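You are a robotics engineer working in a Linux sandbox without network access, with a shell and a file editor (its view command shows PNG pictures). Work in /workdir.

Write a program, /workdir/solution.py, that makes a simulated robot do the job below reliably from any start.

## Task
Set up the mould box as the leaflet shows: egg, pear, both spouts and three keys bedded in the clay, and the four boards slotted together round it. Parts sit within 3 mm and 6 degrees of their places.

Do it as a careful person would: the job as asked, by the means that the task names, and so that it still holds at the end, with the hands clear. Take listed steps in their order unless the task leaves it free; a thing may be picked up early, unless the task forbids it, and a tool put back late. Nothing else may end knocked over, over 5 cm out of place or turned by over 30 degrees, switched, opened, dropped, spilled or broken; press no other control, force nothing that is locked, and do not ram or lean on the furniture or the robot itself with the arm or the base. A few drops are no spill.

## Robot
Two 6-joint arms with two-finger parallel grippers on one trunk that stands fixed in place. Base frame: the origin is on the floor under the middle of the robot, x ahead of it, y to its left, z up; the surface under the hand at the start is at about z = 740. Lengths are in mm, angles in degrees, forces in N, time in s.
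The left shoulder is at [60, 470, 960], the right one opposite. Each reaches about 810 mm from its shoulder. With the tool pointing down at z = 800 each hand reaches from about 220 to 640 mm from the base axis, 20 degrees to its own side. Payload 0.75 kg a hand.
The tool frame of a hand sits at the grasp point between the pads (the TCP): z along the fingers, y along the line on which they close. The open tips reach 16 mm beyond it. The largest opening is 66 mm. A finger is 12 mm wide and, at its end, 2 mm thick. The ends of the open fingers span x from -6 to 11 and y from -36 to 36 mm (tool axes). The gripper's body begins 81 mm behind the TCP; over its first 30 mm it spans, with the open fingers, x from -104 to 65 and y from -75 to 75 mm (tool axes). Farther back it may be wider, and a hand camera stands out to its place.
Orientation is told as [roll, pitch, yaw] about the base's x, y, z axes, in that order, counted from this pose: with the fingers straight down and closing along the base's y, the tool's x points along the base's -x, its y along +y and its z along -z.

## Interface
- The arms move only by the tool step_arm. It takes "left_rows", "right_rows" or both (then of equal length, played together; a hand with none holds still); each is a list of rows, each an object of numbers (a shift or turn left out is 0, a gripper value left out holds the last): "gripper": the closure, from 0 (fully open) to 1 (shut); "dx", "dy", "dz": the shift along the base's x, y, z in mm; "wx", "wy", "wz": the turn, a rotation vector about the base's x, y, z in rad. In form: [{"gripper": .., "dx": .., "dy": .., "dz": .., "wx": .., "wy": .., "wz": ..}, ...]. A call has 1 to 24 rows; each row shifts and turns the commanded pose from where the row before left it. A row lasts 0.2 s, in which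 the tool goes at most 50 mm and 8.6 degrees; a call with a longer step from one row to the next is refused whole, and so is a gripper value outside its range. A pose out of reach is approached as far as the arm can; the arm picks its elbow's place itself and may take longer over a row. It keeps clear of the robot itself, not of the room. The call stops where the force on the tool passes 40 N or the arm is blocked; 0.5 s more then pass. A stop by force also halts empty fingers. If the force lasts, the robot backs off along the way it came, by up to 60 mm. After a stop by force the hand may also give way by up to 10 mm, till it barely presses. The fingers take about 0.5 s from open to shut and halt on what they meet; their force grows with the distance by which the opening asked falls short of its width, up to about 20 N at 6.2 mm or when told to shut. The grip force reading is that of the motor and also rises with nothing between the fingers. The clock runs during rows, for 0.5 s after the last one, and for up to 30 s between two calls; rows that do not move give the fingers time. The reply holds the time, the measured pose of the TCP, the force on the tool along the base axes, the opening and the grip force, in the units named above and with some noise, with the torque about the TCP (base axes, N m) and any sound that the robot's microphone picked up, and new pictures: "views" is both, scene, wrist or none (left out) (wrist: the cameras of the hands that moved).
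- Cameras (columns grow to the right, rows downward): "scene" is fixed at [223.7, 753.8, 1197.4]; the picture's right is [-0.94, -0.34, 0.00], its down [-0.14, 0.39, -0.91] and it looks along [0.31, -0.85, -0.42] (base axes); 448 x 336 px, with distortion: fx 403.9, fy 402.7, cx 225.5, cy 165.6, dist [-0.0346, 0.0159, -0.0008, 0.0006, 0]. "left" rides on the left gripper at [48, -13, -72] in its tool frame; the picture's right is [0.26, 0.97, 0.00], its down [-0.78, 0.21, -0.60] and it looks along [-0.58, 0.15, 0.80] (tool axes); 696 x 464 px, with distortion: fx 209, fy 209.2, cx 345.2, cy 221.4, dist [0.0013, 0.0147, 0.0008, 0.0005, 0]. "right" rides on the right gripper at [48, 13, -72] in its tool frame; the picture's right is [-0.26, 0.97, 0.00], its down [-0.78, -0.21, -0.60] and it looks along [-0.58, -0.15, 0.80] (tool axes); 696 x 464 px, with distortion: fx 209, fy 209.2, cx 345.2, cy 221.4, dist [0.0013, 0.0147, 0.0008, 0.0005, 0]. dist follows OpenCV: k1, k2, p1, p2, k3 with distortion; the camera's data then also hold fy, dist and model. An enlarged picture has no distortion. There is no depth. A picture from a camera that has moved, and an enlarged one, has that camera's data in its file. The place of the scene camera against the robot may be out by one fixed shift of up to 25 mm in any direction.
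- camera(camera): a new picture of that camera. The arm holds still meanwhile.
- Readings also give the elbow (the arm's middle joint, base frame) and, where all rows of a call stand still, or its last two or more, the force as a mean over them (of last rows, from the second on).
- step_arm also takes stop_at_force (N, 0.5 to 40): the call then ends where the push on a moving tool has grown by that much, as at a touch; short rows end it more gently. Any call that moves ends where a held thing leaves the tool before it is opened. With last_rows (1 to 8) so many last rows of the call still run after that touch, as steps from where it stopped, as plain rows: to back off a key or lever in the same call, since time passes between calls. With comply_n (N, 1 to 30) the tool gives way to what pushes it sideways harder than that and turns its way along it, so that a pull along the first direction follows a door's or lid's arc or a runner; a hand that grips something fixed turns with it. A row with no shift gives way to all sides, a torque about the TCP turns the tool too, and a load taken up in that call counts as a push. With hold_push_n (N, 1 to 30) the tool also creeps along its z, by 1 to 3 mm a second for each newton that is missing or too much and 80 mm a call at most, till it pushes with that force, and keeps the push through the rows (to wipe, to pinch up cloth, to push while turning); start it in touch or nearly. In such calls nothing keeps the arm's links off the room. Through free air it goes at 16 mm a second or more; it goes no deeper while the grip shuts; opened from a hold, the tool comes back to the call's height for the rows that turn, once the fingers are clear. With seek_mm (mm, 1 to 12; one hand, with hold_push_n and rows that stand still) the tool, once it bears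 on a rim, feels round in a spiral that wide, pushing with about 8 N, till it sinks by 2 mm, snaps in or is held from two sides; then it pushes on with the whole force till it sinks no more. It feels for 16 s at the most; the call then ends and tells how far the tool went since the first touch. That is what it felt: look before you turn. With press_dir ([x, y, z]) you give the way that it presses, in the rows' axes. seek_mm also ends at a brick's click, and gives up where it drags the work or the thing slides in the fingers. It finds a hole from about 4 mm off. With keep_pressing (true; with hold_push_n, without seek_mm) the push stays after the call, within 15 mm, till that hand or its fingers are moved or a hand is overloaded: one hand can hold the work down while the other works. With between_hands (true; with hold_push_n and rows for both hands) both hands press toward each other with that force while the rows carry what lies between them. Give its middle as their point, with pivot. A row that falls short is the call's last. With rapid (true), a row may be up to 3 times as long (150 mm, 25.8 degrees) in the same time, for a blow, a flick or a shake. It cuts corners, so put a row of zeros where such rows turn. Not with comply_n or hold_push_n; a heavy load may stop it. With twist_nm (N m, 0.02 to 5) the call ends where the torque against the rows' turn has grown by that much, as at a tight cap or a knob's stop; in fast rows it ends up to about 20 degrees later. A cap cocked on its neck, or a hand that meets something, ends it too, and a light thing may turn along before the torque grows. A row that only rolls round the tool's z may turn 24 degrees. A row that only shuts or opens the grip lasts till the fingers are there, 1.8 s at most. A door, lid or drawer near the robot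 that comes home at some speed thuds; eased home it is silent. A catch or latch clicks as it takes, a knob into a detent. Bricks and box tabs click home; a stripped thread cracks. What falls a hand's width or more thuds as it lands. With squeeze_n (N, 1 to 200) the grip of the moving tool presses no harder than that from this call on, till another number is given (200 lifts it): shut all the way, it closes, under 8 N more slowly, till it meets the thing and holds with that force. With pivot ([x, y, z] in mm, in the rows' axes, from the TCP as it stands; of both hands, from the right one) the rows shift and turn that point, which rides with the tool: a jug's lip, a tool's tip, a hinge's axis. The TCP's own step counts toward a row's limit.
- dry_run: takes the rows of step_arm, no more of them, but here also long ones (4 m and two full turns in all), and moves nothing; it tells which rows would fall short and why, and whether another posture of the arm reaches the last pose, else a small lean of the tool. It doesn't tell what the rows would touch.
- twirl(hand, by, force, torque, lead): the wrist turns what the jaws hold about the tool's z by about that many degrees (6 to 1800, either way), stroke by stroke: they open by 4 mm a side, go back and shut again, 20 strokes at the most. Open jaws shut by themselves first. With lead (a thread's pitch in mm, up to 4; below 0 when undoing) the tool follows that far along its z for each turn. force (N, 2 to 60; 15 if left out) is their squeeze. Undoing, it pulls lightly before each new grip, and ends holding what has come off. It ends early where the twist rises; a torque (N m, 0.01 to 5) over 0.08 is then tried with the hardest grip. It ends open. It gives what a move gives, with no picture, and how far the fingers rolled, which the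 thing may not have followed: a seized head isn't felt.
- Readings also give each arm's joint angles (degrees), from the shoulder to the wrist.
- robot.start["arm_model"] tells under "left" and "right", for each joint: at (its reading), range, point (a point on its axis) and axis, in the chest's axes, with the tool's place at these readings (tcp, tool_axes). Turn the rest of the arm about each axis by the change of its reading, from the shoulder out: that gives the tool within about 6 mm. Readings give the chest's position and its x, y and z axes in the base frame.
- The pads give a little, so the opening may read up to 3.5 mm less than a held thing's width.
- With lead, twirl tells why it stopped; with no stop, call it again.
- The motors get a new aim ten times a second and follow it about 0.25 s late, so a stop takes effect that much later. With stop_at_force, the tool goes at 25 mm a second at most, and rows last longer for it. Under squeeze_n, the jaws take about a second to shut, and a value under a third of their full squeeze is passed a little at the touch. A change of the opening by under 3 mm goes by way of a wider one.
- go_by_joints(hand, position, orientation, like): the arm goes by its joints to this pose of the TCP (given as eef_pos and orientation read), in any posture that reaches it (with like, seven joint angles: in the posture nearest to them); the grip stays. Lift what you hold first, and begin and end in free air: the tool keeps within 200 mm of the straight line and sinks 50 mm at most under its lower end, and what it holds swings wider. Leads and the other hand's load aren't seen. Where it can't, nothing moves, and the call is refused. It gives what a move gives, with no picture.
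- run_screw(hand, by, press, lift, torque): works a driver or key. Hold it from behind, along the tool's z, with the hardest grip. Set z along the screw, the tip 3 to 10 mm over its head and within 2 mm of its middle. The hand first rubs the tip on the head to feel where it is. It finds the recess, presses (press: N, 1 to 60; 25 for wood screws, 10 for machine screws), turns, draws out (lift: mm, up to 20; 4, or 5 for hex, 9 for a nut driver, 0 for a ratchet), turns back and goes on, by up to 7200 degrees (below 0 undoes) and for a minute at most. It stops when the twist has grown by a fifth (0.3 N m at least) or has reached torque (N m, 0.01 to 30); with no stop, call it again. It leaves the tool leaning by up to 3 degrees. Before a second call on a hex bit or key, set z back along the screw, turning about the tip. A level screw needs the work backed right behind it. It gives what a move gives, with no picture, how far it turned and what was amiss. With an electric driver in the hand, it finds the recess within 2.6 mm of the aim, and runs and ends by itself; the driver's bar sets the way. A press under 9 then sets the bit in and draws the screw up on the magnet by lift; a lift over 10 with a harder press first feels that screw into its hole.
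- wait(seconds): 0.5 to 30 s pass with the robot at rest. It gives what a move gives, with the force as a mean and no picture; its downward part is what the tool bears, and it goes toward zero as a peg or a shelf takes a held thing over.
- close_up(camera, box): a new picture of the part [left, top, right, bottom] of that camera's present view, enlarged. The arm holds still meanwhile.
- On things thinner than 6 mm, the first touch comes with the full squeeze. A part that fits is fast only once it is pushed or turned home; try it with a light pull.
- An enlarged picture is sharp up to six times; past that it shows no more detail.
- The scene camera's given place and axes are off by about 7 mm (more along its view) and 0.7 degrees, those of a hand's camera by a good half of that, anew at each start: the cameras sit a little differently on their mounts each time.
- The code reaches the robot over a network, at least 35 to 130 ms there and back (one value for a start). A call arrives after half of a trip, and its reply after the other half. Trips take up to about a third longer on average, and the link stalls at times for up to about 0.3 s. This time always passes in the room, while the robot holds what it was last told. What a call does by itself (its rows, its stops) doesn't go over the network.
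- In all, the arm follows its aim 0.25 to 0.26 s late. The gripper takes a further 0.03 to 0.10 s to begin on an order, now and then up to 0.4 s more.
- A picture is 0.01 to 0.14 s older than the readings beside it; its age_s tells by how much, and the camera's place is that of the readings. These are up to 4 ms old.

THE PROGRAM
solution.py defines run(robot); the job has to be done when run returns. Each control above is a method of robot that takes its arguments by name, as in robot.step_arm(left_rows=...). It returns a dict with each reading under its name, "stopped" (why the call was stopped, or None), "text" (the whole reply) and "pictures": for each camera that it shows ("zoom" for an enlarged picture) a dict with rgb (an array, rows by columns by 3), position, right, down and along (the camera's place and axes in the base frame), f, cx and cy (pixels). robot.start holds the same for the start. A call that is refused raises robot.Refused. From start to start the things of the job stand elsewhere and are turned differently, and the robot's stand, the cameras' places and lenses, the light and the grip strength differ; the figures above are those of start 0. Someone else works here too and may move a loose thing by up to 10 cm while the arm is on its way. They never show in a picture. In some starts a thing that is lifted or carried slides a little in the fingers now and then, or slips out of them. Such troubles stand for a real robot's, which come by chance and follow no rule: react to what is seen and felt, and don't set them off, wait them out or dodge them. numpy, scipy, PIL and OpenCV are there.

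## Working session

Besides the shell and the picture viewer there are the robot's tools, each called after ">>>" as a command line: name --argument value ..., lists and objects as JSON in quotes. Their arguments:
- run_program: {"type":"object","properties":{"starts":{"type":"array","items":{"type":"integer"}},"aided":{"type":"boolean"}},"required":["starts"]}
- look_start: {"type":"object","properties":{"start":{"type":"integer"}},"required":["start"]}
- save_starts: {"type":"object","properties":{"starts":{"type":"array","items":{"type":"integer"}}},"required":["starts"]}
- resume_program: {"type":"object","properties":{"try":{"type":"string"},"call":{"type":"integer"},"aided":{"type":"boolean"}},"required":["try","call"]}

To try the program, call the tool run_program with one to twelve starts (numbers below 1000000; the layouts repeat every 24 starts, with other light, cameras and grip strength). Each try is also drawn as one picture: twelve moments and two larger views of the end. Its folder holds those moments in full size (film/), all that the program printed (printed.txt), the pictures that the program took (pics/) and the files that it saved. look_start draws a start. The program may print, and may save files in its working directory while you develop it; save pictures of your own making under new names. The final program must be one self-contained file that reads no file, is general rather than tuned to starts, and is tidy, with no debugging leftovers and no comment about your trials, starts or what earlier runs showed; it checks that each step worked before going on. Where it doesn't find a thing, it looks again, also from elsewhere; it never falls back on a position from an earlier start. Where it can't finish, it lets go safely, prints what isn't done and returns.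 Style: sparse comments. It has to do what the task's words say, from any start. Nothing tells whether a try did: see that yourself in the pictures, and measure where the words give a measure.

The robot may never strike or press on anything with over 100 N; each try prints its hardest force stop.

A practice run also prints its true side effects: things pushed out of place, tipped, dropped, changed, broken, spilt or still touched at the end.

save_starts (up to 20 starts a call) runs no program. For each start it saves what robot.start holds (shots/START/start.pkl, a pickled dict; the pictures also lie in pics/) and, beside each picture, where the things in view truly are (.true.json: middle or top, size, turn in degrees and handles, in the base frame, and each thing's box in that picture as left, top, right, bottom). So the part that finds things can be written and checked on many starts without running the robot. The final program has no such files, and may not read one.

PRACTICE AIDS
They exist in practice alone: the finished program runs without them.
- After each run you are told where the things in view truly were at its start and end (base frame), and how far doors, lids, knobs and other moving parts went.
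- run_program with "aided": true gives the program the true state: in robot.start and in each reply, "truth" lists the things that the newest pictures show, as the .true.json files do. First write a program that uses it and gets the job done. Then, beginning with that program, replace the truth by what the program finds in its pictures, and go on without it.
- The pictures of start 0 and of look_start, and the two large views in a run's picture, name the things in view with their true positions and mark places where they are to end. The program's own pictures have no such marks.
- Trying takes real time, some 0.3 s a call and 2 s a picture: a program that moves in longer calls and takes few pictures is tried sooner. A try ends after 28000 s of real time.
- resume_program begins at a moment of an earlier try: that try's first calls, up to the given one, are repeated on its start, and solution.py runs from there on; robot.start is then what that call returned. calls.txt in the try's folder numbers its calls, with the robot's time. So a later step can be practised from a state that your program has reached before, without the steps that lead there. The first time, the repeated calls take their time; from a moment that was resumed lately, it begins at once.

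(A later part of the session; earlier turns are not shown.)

>>> run_program --starts '[160,161,162,163,164,165,166,167,168,169]' --aided true

```text
start 160: the program ran to its end; ended at 1065 s after 590 calls; force stops 0; side effects: none; picture: runs/041_start160/film.png
truly, at the start (base frame, mm): mould board middle [503.0, 5.0, 763.0], turned -4.0 degrees; clay egg middle [587.0, -347.0, 759.0], turned 95.0 degrees; pouring spout middle [477.0, -220.0, 774.0], turned -84.0 degrees; clay pear middle [424.0, -385.0, 757.0], turned -145.0 degrees; pouring spout middle [489.0, -329.0, 774.0], turned -84.0 degrees; mould key middle [337.0, -30.0, 753.0], turned 73.0 degrees; mould key middle [612.0, -217.0, 753.0], turned -48.0 degrees; mould key middle [341.0, -115.0, 753.0], turned -79.0 degrees; long board middle [488.0, 292.0, 788.0], turned -113.0 degrees; short board middle [530.0, 274.0, 788.0], turned -113.0 degrees; long board middle [572.0, 256.0, 788.0], turned -113.0 degrees; short board middle [615.0, 238.0, 788.0], turned -113.0 degrees; model rest middle [466.0, -246.0, 755.0], turned -84.0 degrees; key block middle [555.0, -235.0, 748.0], turned -90.0 degrees; board rack middle [551.0, 265.0, 754.0], turned -113.0 degrees
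truly, at the end (base frame, mm): mould board middle [470.0, 26.0, 763.0], turned -4.0 degrees; clay egg middle [441.0, 30.0, 786.0], turned -6.0 degrees; pouring spout middle [444.0, 70.0, 786.0], turned -173.0 degrees; clay pear middle [500.0, 24.0, 786.0], turned -4.0 degrees; pouring spout middle [503.0, 68.0, 785.0], turned -4.0 degrees; mould key middle [474.0, 70.0, 790.0], turned 72.0 degrees; mould key middle [414.0, -14.0, 790.0], turned -2.0 degrees; mould key middle [521.0, -21.0, 790.0], turned -98.0 degrees; long board middle [466.0, -37.0, 798.0], turned 176.0 degrees; short board middle [536.0, 21.0, 839.0], turned -91.0 degrees; long board middle [475.0, 88.0, 798.0], turned -4.0 degrees; short board middle [578.0, 254.0, 788.0], turned -113.0 degrees; board rack middle [513.0, 281.0, 754.0], turned -113.0 degrees; leaflet middle [806.0, -34.0, 873.0], turned -87.0 degrees; key block middle [555.0, -235.0, 748.0], turned -90.0 degrees; model rest middle [465.0, -248.0, 755.0], turned -84.0 degrees
Trying again: the right arm stopped: stopped in row 4 (right hand): the held thing left the tool; the commanded pose is now the measured one
Trying again: the right arm stopped: stopped in row 4 (right hand): the held thing left the tool; the commanded pose is now the measured one
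Trying again: injected
Trying again: no clear way for the left hand
Trying again: injected
Trying again: injected
Trying again: no hand can reach the short's place
Trying again: no hand can reach the short's place
Trying again: no hand can reach the short's place
Trying again: no hand can reach the short's place
Trying again: no hand can reach the short's place
Trying again: no hand can reach the short's place
enough: no hand can reach the short's place
590 1063.2 188 cpu 121 MB 316

start 161: the program ran to its end; ended at 1177 s after 688 calls; force stops 0; side effects: none; picture: runs/041_start161/film.png
truly, at the start (base frame, mm): mould board middle [597.0, -57.0, 763.0], turned -88.0 degrees; clay egg middle [433.0, -366.0, 759.0], turned -153.0 degrees; pouring spout middle [510.0, -303.0, 774.0], turned -90.0 degrees; clay pear middle [584.0, -427.0, 757.0], turned 105.0 degrees; pouring spout middle [510.0, -413.0, 774.0], turned -90.0 degrees; mould key middle [387.0, -72.0, 753.0], turned 43.0 degrees; mould key middle [361.0, -307.0, 753.0], turned 166.0 degrees; mould key middle [339.0, -156.0, 753.0], turned -112.0 degrees; long board middle [421.0, 131.0, 788.0], turned -61.0 degrees; short board middle [461.0, 153.0, 788.0], turned -61.0 degrees; long board middle [501.0, 175.0, 788.0], turned -61.0 degrees; short board middle [541.0, 198.0, 788.0], turned -61.0 degrees; board rack middle [481.0, 164.0, 754.0], turned -61.0 degrees; model rest middle [497.0, -328.0, 755.0], turned -90.0 degrees; key block middle [605.0, -285.0, 748.0], turned -90.0 degrees
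truly, at the end (base frame, mm): mould board middle [510.0, -74.0, 763.0], turned -89.0 degrees; clay egg middle [512.0, -44.0, 786.0], turned -89.0 degrees; pouring spout middle [554.0, -44.0, 785.0], turned -89.0 degrees; clay pear middle [511.0, -104.0, 786.0], turned -89.0 degrees; pouring spout middle [555.0, -104.0, 785.0], turned -89.0 degrees; mould key middle [464.0, -21.0, 790.0], turned 46.0 degrees; mould key middle [467.0, -129.0, 790.0], turned -127.0 degrees; mould key middle [554.0, -73.0, 790.0], turned -22.0 degrees; long board middle [447.0, -74.0, 798.0], turned -89.0 degrees; short board middle [508.0, -1.0, 798.0], turned -179.0 degrees; long board middle [573.0, -72.0, 798.0], turned -89.0 degrees; short board middle [512.0, -147.0, 798.0], turned -179.0 degrees
Trying again: the left arm stopped: stopped in row 8 (left hand): the held thing left the tool; the commanded pose is now the measured one
Trying again: injected
Trying again: injected
Trying again: the short is not in the hand
Trying again: injected
DONE []
688 1176.7 219 cpu 138 MB 320

start 162: the program ran to its end; ended at 1596 s after 879 calls; force stops 0; side effects: none; picture: runs/041_start162/film.png
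truly, at the start (base frame, mm): mould board middle [399.0, 46.0, 763.0], turned 180.0 degrees; clay egg middle [611.0, -328.0, 759.0], turned -84.0 degrees; pouring spout middle [491.0, -192.0, 774.0], turned -92.0 degrees; clay pear middle [417.0, -87.0, 757.0], turned -169.0 degrees; pouring spout middle [488.0, -302.0, 774.0], turned -92.0 degrees; mould key middle [501.0, -394.0, 753.0], turned -49.0 degrees; mould key middle [680.0, -286.0, 753.0], turned 34.0 degrees; mould key middle [736.0, -224.0, 753.0], turned -103.0 degrees; long board middle [579.0, 293.0, 788.0], turned -109.0 degrees; short board middle [622.0, 278.0, 788.0], turned -109.0 degrees; long board middle [666.0, 263.0, 788.0], turned -109.0 degrees; short board middle [709.0, 248.0, 788.0], turned -109.0 degrees; model rest middle [477.0, -216.0, 755.0], turned -92.0 degrees; key block middle [605.0, -185.0, 748.0], turned -90.0 degrees
truly, at the end (base frame, mm): mould board middle [399.0, 46.0, 763.0], turned 180.0 degrees; long board middle [398.0, -17.0, 798.0], turned -1.0 degrees; short board middle [365.0, 309.0, 744.0], turned -91.0 degrees; long board middle [400.0, 110.0, 798.0], turned 180.0 degrees; short board middle [326.0, 47.0, 798.0], turned -91.0 degrees; board rack middle [528.0, 311.0, 754.0], turned -109.0 degrees; model rest middle [476.0, -217.0, 755.0], turned -92.0 degrees; key block middle [605.0, -185.0, 748.0], turned -90.0 degrees
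Trying again: injected
Trying again: injected
Trying again: injected
Trying again: no hand can take the short
Trying again: no hand can take the short
Trying again: no hand can take the short
Trying again: the short can't be put down as it is held
Trying again: injected
Trying again: a short was not found
Trying again: the short can't be put down as it is held
Trying again: the short is not in the hand
Trying again: something is in the left hand's way
Trying again: something is in the left hand's way
enough: something is in the left hand's way
879 1596.3 263 cpu 201 MB 336

start 163: the program ran to its end; ended at 1217 s after 685 calls; force stops 0; side effects: none; picture: runs/041_start163/film.png
truly, at the start (base frame, mm): mould board middle [557.0, -56.0, 763.0], turned -12.0 degrees; clay egg middle [511.0, -431.0, 759.0], turned -110.0 degrees; pouring spout middle [463.0, -295.0, 774.0], turned -90.0 degrees; clay pear middle [363.0, -383.0, 757.0], turned 28.0 degrees; pouring spout middle [463.0, -405.0, 774.0], turned -90.0 degrees; mould key middle [602.0, -278.0, 753.0], turned -92.0 degrees; mould key middle [352.0, -56.0, 753.0], turned -4.0 degrees; mould key middle [322.0, -148.0, 753.0], turned -57.0 degrees; long board middle [472.0, 270.0, 788.0], turned -123.0 degrees; short board middle [510.0, 245.0, 788.0], turned -123.0 degrees; long board middle [549.0, 220.0, 788.0], turned -123.0 degrees; short board middle [587.0, 195.0, 788.0], turned -123.0 degrees; model rest middle [450.0, -320.0, 755.0], turned -90.0 degrees; key block middle [543.0, -330.0, 748.0], turned -82.0 degrees; board rack middle [530.0, 233.0, 754.0], turned -123.0 degrees
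truly, at the end (base frame, mm): mould board middle [528.0, -56.0, 763.0], turned -11.0 degrees; clay egg middle [499.0, -48.0, 786.0], turned -17.0 degrees; pouring spout middle [507.0, -8.0, 786.0], turned -11.0 degrees; clay pear middle [557.0, -61.0, 786.0], turned -10.0 degrees; pouring spout middle [565.0, -19.0, 785.0], turned -11.0 degrees; mould key middle [537.0, -12.0, 790.0], turned 49.0 degrees; mould key middle [573.0, -109.0, 790.0], turned 51.0 degrees; long board middle [515.0, -118.0, 798.0], turned -11.0 degrees; short board middle [599.0, -70.0, 798.0], turned -101.0 degrees; long board middle [540.0, 6.0, 798.0], turned 169.0 degrees; short board middle [456.0, -42.0, 798.0], turned 78.0 degrees; model rest middle [450.0, -320.0, 755.0], turned -90.0 degrees
Trying again: injected
Trying again: injected
Trying again: no clear way for the left hand
Trying again: injected
Trying again: injected
DONE []
685 1217.4 204 cpu 111 MB 311

start 164: the program ran to its end; ended at 802 s after 460 calls; force stops 0; side effects: none; picture: runs/041_start164/film.png
truly, at the start (base frame, mm): mould board middle [551.0, 72.0, 763.0], turned -170.0 degrees; clay egg middle [686.0, -142.0, 759.0], turned -167.0 degrees; pouring spout middle [522.0, -192.0, 774.0], turned -91.0 degrees; clay pear middle [395.0, -200.0, 757.0], turned -76.0 degrees; pouring spout middle [520.0, -302.0, 774.0], turned -91.0 degrees; mould key middle [704.0, 174.0, 753.0], turned 73.0 degrees; mould key middle [353.0, 21.0, 753.0], turned 163.0 degrees; mould key middle [279.0, -51.0, 753.0], turned -84.0 degrees; long board middle [462.0, 345.0, 788.0], turned -96.0 degrees; short board middle [508.0, 341.0, 788.0], turned -96.0 degrees; long board middle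 [554.0, 336.0, 788.0], turned -96.0 degrees; short board middle [600.0, 332.0, 788.0], turned -96.0 degrees; board rack middle [531.0, 338.0, 754.0], turned -96.0 degrees; model rest middle [508.0, -217.0, 755.0], turned -91.0 degrees; key block middle [605.0, -185.0, 748.0], turned -90.0 degrees
truly, at the end (base frame, mm): mould board middle [470.0, 88.0, 763.0], turned -177.0 degrees; clay egg middle [500.0, 87.0, 786.0], turned -176.0 degrees; pouring spout middle [442.0, 43.0, 785.0], turned -176.0 degrees; clay pear middle [440.0, 86.0, 786.0], turned -176.0 degrees; pouring spout middle [502.0, 48.0, 786.0], turned -176.0 degrees; mould key middle [756.0, 42.0, 749.0], turned -64.0 degrees; mould key middle [413.0, 129.0, 790.0], turned -157.0 degrees; mould key middle [473.0, 45.0, 790.0], turned -26.0 degrees; long board middle [462.0, 345.0, 788.0], turned -96.0 degrees; short board middle [508.0, 341.0, 788.0], turned -96.0 degrees; long board middle [554.0, 336.0, 788.0], turned -96.0 degrees; short board middle [600.0, 332.0, 788.0], turned -96.0 degrees; model rest middle [507.0, -219.0, 755.0], turned -91.0 degrees; key block middle [605.0, -185.0, 748.0], turned -90.0 degrees; leaflet middle [858.0, -22.0, 873.0], turned -96.0 degrees; board rack middle [531.0, 338.0, 754.0], turned -96.0 degrees
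Trying again: the left arm stopped: stopped in row 3 (left hand): the held thing left the tool; the commanded pose is now the measured one
Trying again: the key is not where it was
Trying again: no hand can take the key
Trying again: no hand can take the key
Trying again: no hand can take the key
Trying again: no hand can take the key
Trying again: no hand can take the key
Trying again: no hand can take the key
Trying again: no hand can take the key
enough: no hand can take the key
460 801.7 166 cpu 124 MB 298

start 165: the program ran to its end; ended at 1178 s after 673 calls; force stops 0; side effects: mld short is still touched; picture: runs/041_start165/film.png
truly, at the start (base frame, mm): mould board middle [512.0, 6.0, 763.0], turned -176.0 degrees; clay egg middle [573.0, -398.0, 759.0], turned 6.0 degrees; pouring spout middle [438.0, -290.0, 774.0], turned -94.0 degrees; clay pear middle [326.0, -497.0, 757.0], turned 127.0 degrees; pouring spout middle [430.0, -399.0, 774.0], turned -94.0 degrees; mould key middle [624.0, -225.0, 753.0], turned 12.0 degrees; mould key middle [303.0, 70.0, 753.0], turned -154.0 degrees; mould key middle [523.0, -130.0, 753.0], turned -73.0 degrees; long board middle [431.0, 287.0, 788.0], turned -118.0 degrees; short board middle [472.0, 265.0, 788.0], turned -118.0 degrees; long board middle [513.0, 244.0, 788.0], turned -118.0 degrees; short board middle [554.0, 223.0, 788.0], turned -118.0 degrees; board rack middle [493.0, 255.0, 754.0], turned -118.0 degrees; model rest middle [422.0, -313.0, 755.0], turned -94.0 degrees; key block middle [555.0, -235.0, 748.0], turned -90.0 degrees
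truly, at the end (base frame, mm): mould board middle [441.0, 22.0, 763.0], turned 178.0 degrees; clay egg middle [471.0, 19.0, 786.0], turned 179.0 degrees; pouring spout middle [470.0, -22.0, 785.0], turned 178.0 degrees; clay pear middle [411.0, 22.0, 786.0], turned 179.0 degrees; pouring spout middle [410.0, -22.0, 785.0], turned 178.0 degrees; mould key middle [496.0, 65.0, 790.0], turned 1.0 degrees; mould key middle [439.0, -22.0, 790.0], turned -87.0 degrees; long board middle [439.0, -41.0, 798.0], turned 178.0 degrees; short board middle [331.0, 275.0, 792.0], turned -90.0 degrees; long board middle [441.0, 86.0, 798.0], turned 178.0 degrees; short board middle [367.0, 24.0, 798.0], turned 89.0 degrees; board rack middle [487.0, 258.0, 754.0], turned -118.0 degrees; model rest middle [421.0, -313.0, 755.0], turned -94.0 degrees
Trying again: injected
Trying again: injected
Trying again: injected
Trying again: the short can't be put down as it is held
Trying again: injected
Trying again: the short can't be put down as it is held
Trying again: the short can't be put down as it is held
Trying again: the short can't be put down as it is held
Trying again: the short can't be put down as it is held
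Trying again: the short can't be put down as it is held
Trying again: the short can't be put down as it is held
Trying again: the short can't be put down as it is held
Trying again: the short can't be put down as it is held
enough: the short can't be put down as it is held
673 1178.0 196 cpu 121 MB 316

start 166: the program ran to its end; ended at 1343 s after 746 calls; force stops 0; side effects: mld short is still touched; picture: runs/041_start166/film.png
truly, at the start (base frame, mm): mould board middle [541.0, -27.0, 763.0], turned 174.0 degrees; clay egg middle [695.0, -276.0, 759.0], turned 167.0 degrees; pouring spout middle [435.0, -275.0, 774.0], turned -101.0 degrees; clay pear middle [539.0, -367.0, 757.0], turned -177.0 degrees; pouring spout middle [414.0, -383.0, 774.0], turned -101.0 degrees; mould key middle [336.0, -33.0, 753.0], turned -23.0 degrees; mould key middle [448.0, -463.0, 753.0], turned 138.0 degrees; mould key middle [376.0, -114.0, 753.0], turned 47.0 degrees; long board middle [336.0, 260.0, 788.0], turned -97.0 degrees; short board middle [381.0, 255.0, 788.0], turned -97.0 degrees; long board middle [427.0, 249.0, 788.0], turned -97.0 degrees; short board middle [473.0, 244.0, 788.0], turned -97.0 degrees; model rest middle [417.0, -297.0, 755.0], turned -101.0 degrees; board rack middle [404.0, 252.0, 754.0], turned -97.0 degrees; key block middle [591.0, -235.0, 748.0], turned -99.0 degrees
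truly, at the end (base frame, mm): mould board middle [422.0, 26.0, 763.0], turned 163.0 degrees; clay egg middle [450.0, 15.0, 786.0], turned -139.0 degrees; clay pear middle [393.0, 34.0, 786.0], turned 163.0 degrees; mould key middle [487.0, 52.0, 790.0], turned -31.0 degrees; long board middle [439.0, 87.0, 798.0], turned 163.0 degrees; short board middle [351.0, 47.0, 798.0], turned -106.0 degrees; long board middle [404.0, -35.0, 798.0], turned -17.0 degrees; short board middle [622.0, 268.0, 785.0], turned 90.0 degrees; board rack middle [401.0, 253.0, 754.0], turned -97.0 degrees; mould soap tub middle [900.0, 340.0, 773.0], turned -90.0 degrees; plaster tub middle [870.0, 480.0, 805.0], turned -90.0 degrees; leaflet middle [807.0, 39.0, 873.0], turned -82.0 degrees; model rest middle [415.0, -300.0, 755.0], turned -101.0 degrees
Trying again: the right arm stopped: stopped in row 4 (right hand): the arm was blocked (hand on something outside); the commanded pose is now the measured one
Trying again: no hand can take the key
Trying again: injected
Trying again: injected
Trying again: the long doesn't show in the hand
Trying again: the left arm stopped: stopped in row 10 (left hand): the held thing left the tool; the commanded pose is now the measured one
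Trying again: injected
Trying again: injected
Trying again: the short can't be put down as it is held
Trying again: the short can't be put down as it is held
Trying again: the left arm stopped: stopped in row 13 (left hand): the held thing left the tool; the commanded pose is now the measured one
Trying again: the short is not in the hand
Trying again: the short can't be put down as it is held
enough: the short can't be put down as it is held
746 1343.3 231 cpu 167 MB 341

start 167: the program ran to its end; ended at 1147 s after 632 calls; force stops 0; side effects: none; picture: runs/041_start167/film.png
truly, at the start (base frame, mm): mould board middle [376.0, 7.0, 763.0], turned -21.0 degrees; clay egg middle [455.0, -227.0, 760.0], turned -89.0 degrees; pouring spout middle [429.0, -290.0, 774.0], turned -77.0 degrees; clay pear middle [594.0, 58.0, 757.0], turned 26.0 degrees; pouring spout middle [453.0, -397.0, 774.0], turned -77.0 degrees; mould key middle [302.0, -165.0, 753.0], turned 108.0 degrees; mould key middle [613.0, -207.0, 753.0], turned -31.0 degrees; mould key middle [679.0, -267.0, 753.0], turned -159.0 degrees; long board middle [489.0, 306.0, 788.0], turned -113.0 degrees; short board middle [532.0, 288.0, 788.0], turned -113.0 degrees; long board middle [574.0, 271.0, 788.0], turned -113.0 degrees; short board middle [617.0, 253.0, 788.0], turned -113.0 degrees; model rest middle [421.0, -317.0, 755.0], turned -77.0 degrees; key block middle [516.0, -259.0, 748.0], turned -77.0 degrees; board rack middle [553.0, 280.0, 754.0], turned -113.0 degrees
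truly, at the end (base frame, mm): mould board middle [376.0, 7.0, 763.0], turned -21.0 degrees; clay egg middle [349.0, 20.0, 786.0], turned -22.0 degrees; pouring spout middle [364.0, 59.0, 785.0], turned -21.0 degrees; clay pear middle [405.0, -3.0, 786.0], turned -21.0 degrees; pouring spout middle [420.0, 38.0, 785.0], turned -20.0 degrees; mould key middle [392.0, 48.0, 790.0], turned -152.0 degrees; mould key middle [412.0, -53.0, 790.0], turned 7.0 degrees; mould key middle [310.0, -16.0, 790.0], turned -3.0 degrees; long board middle [399.0, 66.0, 798.0], turned 159.0 degrees; short board middle [308.0, 32.0, 798.0], turned -111.0 degrees; long board middle [355.0, -52.0, 798.0], turned 159.0 degrees; short board middle [445.0, -18.0, 798.0], turned 69.0 degrees; model rest middle [420.0, -317.0, 755.0], turned -77.0 degrees
Trying again: injected
Trying again: injected
Trying again: a pose is out of the right arm's reach
Trying again: a pose is out of the right arm's reach
Trying again: injected
Trying again: injected
DONE []
632 1146.5 193 cpu 111 MB 317

start 168: the program ran to its end; ended at 1905 s after 1071 calls; force stops 0; side effects: mld short was dropped, not set down; mld long was dropped, not set down; picture: runs/041_start168/film.png
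truly, at the start (base frame, mm): mould board middle [495.0, 1.0, 763.0], turned -93.0 degrees; clay egg middle [489.0, -422.0, 759.0], turned -75.0 degrees; pouring spout middle [395.0, -245.0, 774.0], turned -82.0 degrees; clay pear middle [681.0, -148.0, 757.0], turned 129.0 degrees; pouring spout middle [411.0, -354.0, 774.0], turned -82.0 degrees; mould key middle [648.0, 100.0, 753.0], turned -155.0 degrees; mould key middle [509.0, -314.0, 753.0], turned -94.0 degrees; mould key middle [346.0, -116.0, 753.0], turned -90.0 degrees; long board middle [381.0, 290.0, 788.0], turned -119.0 degrees; short board middle [421.0, 267.0, 788.0], turned -119.0 degrees; long board middle [461.0, 245.0, 788.0], turned -119.0 degrees; short board middle [501.0, 222.0, 788.0], turned -119.0 degrees; model rest middle [385.0, -271.0, 755.0], turned -82.0 degrees; board rack middle [441.0, 256.0, 754.0], turned -119.0 degrees; key block middle [555.0, -235.0, 748.0], turned -90.0 degrees
truly, at the end (base frame, mm): mould board middle [454.0, 15.0, 763.0], turned -93.0 degrees; clay egg middle [458.0, 45.0, 786.0], turned -93.0 degrees; pouring spout middle [500.0, 43.0, 785.0], turned -93.0 degrees; clay pear middle [453.0, -15.0, 786.0], turned -92.0 degrees; pouring spout middle [495.0, -17.0, 785.0], turned -93.0 degrees; mould key middle [413.0, 71.0, 790.0], turned -128.0 degrees; mould key middle [407.0, -37.0, 790.0], turned -67.0 degrees; mould key middle [498.0, 12.0, 790.0], turned -11.0 degrees; long board middle [517.0, 13.0, 798.0], turned -93.0 degrees; short board middle [458.0, 88.0, 798.0], turned 177.0 degrees; long board middle [391.0, 19.0, 798.0], turned 87.0 degrees; short board middle [450.0, -57.0, 798.0], turned -3.0 degrees
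Trying again: the key is not where it was
Trying again: injected
Trying again: the long doesn't go into its place
Trying again: the long doesn't go into its place
Trying again: the long doesn't go into its place
Trying again: the long doesn't go into its place
Trying again: the long doesn't go into its place
Trying again: the long is not where it was
Trying again: injected
Trying again: injected
Trying again: injected
DONE []
1071 1904.8 319 cpu 181 MB 358

start 169: the program ran to its end; ended at 1123 s after 635 calls; force stops 0; side effects: none; picture: runs/041_start169/film.png
truly, at the start (base frame, mm): mould board middle [552.0, -1.0, 763.0], turned 10.0 degrees; clay egg middle [383.0, -418.0, 759.0], turned -84.0 degrees; pouring spout middle [473.0, -239.0, 774.0], turned -98.0 degrees; clay pear middle [332.0, -150.0, 757.0], turned -146.0 degrees; pouring spout middle [457.0, -348.0, 774.0], turned -98.0 degrees; mould key middle [523.0, -458.0, 753.0], turned 113.0 degrees; mould key middle [552.0, -399.0, 753.0], turned 125.0 degrees; mould key middle [670.0, -228.0, 753.0], turned 128.0 degrees; long board middle [313.0, 254.0, 788.0], turned -98.0 degrees; short board middle [359.0, 248.0, 788.0], turned -98.0 degrees; long board middle [404.0, 242.0, 788.0], turned -98.0 degrees; short board middle [450.0, 235.0, 788.0], turned -98.0 degrees; board rack middle [381.0, 245.0, 754.0], turned -98.0 degrees; model rest middle [456.0, -262.0, 755.0], turned -98.0 degrees; key block middle [555.0, -235.0, 748.0], turned -90.0 degrees
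truly, at the end (base frame, mm): mould board middle [474.0, 23.0, 763.0], turned 11.0 degrees; clay egg middle [444.0, 20.0, 786.0], turned 11.0 degrees; pouring spout middle [436.0, 61.0, 785.0], turned 11.0 degrees; clay pear middle [503.0, 29.0, 786.0], turned 10.0 degrees; pouring spout middle [495.0, 70.0, 786.0], turned 11.0 degrees; mould key middle [465.0, 66.0, 790.0], turned -104.0 degrees; mould key middle [535.0, -10.0, 790.0], turned 124.0 degrees; mould key middle [429.0, -31.0, 790.0], turned -175.0 degrees; long board middle [485.0, -39.0, 798.0], turned -169.0 degrees; short board middle [274.0, 263.0, 788.0], turned -100.0 degrees; long board middle [462.0, 84.0, 798.0], turned 11.0 degrees; short board middle [495.0, 156.0, 829.0], turned -91.0 degrees; board rack middle [297.0, 260.0, 754.0], turned -100.0 degrees; leaflet middle [814.0, 3.0, 873.0], turned -86.0 degrees; mould soap tub middle [900.0, 340.0, 773.0], turned -90.0 degrees; plaster tub middle [870.0, 480.0, 805.0], turned -90.0 degrees
Trying again: the right arm stopped: stopped in row 4 (right hand): the held thing left the tool; the commanded pose is now the measured one
Trying again: injected
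Trying again: the long is not where it was
Trying again: injected
Trying again: no hand can take the long
Trying again: no hand can take the long
Trying again: the left arm stopped: stopped in row 9 (left hand): the held thing left the tool; the commanded pose is now the measured one
Trying again: the long is not where it was
Trying again: injected
Trying again: no hand can reach the short's place
Trying again: no hand can reach the short's place
Trying again: no hand can reach the short's place
enough: no hand can reach the short's place
635 1121.1 212 cpu 144 MB 324
```

```bash
cd /workdir; ls dev; wc -l dev/p*.py; ls runs | tail -15
```

```text
an_fine.py
an_fric.py
an_fric2.py
an_fric3.py
an_lag.py
an_moves.py
an_noise.py
base0.py
build.py
cal.py
clay_med.npy
e1.py
ed.py
expA.py
exp_cal.py
exp_grip.py
exp_rep.py
exp_survey.py
gripview.py
harness.py
kin0.py
lay.py
lay2.py
lib.py
mfits.pkl
mfits2.pkl
mfits3.pkl
off.py
p1_math.py
p2_shapes.py
p2a_colour.py
p3_fit.py
p4_things.py
p5_plan.py
p6_arm.py
p7_find.py
p8_world.py
p9_job.py
pfits.pkl
plot.py
plotlay.py
t_blob.py
t_board.py
t_built.py
t_built2.py
t_bundle.py
t_col.py
t_col2.py
t_dark.py
t_draw.py
t_draw2.py
t_draw3.py
t_fail.py
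t_far.py
t_find.py
t_finger.py
t_flat.py
t_glare.py
t_h2.py
t_hook.py
t_hunt.py
t_hunt2.py
t_hunt3.py
t_key.py
t_kin.py
t_kin2.py
t_map.py
t_mould.py
t_mould2.py
t_parts.py
t_plan.py
t_prof.py
t_prof2.py
t_prop.py
t_pull.py
t_rack.py
t_rack2.py
t_recentre.py
t_refit.py
t_rest.py
t_slip.py
t_spout.py
t_sup.py
t_tool.py
x_all.py
x_boards.py
x_dropb.py
x_dropfull.py
x_drops.py
x_free.py
x_fric.py
x_inject.py
x_noise.py
x_seek.py
x_spout.py
x_survey.py
x_up.py
   141 dev/p1_math.py
   158 dev/p2_shapes.py
    43 dev/p2a_colour.py
   167 dev/p3_fit.py
   178 dev/p4_things.py
   150 dev/p5_plan.py
   231 dev/p6_arm.py
   217 dev/p7_find.py
   431 dev/p8_world.py
   575 dev/p9_job.py
    20 dev/plot.py
    18 dev/plotlay.py
  2329 total
040_start155
040_start156
040_start157
040_start158
040_start159
041_start160
041_start161
041_start162
041_start163
041_start164
041_start165
041_start166
041_start167
041_start168
041_start169
```

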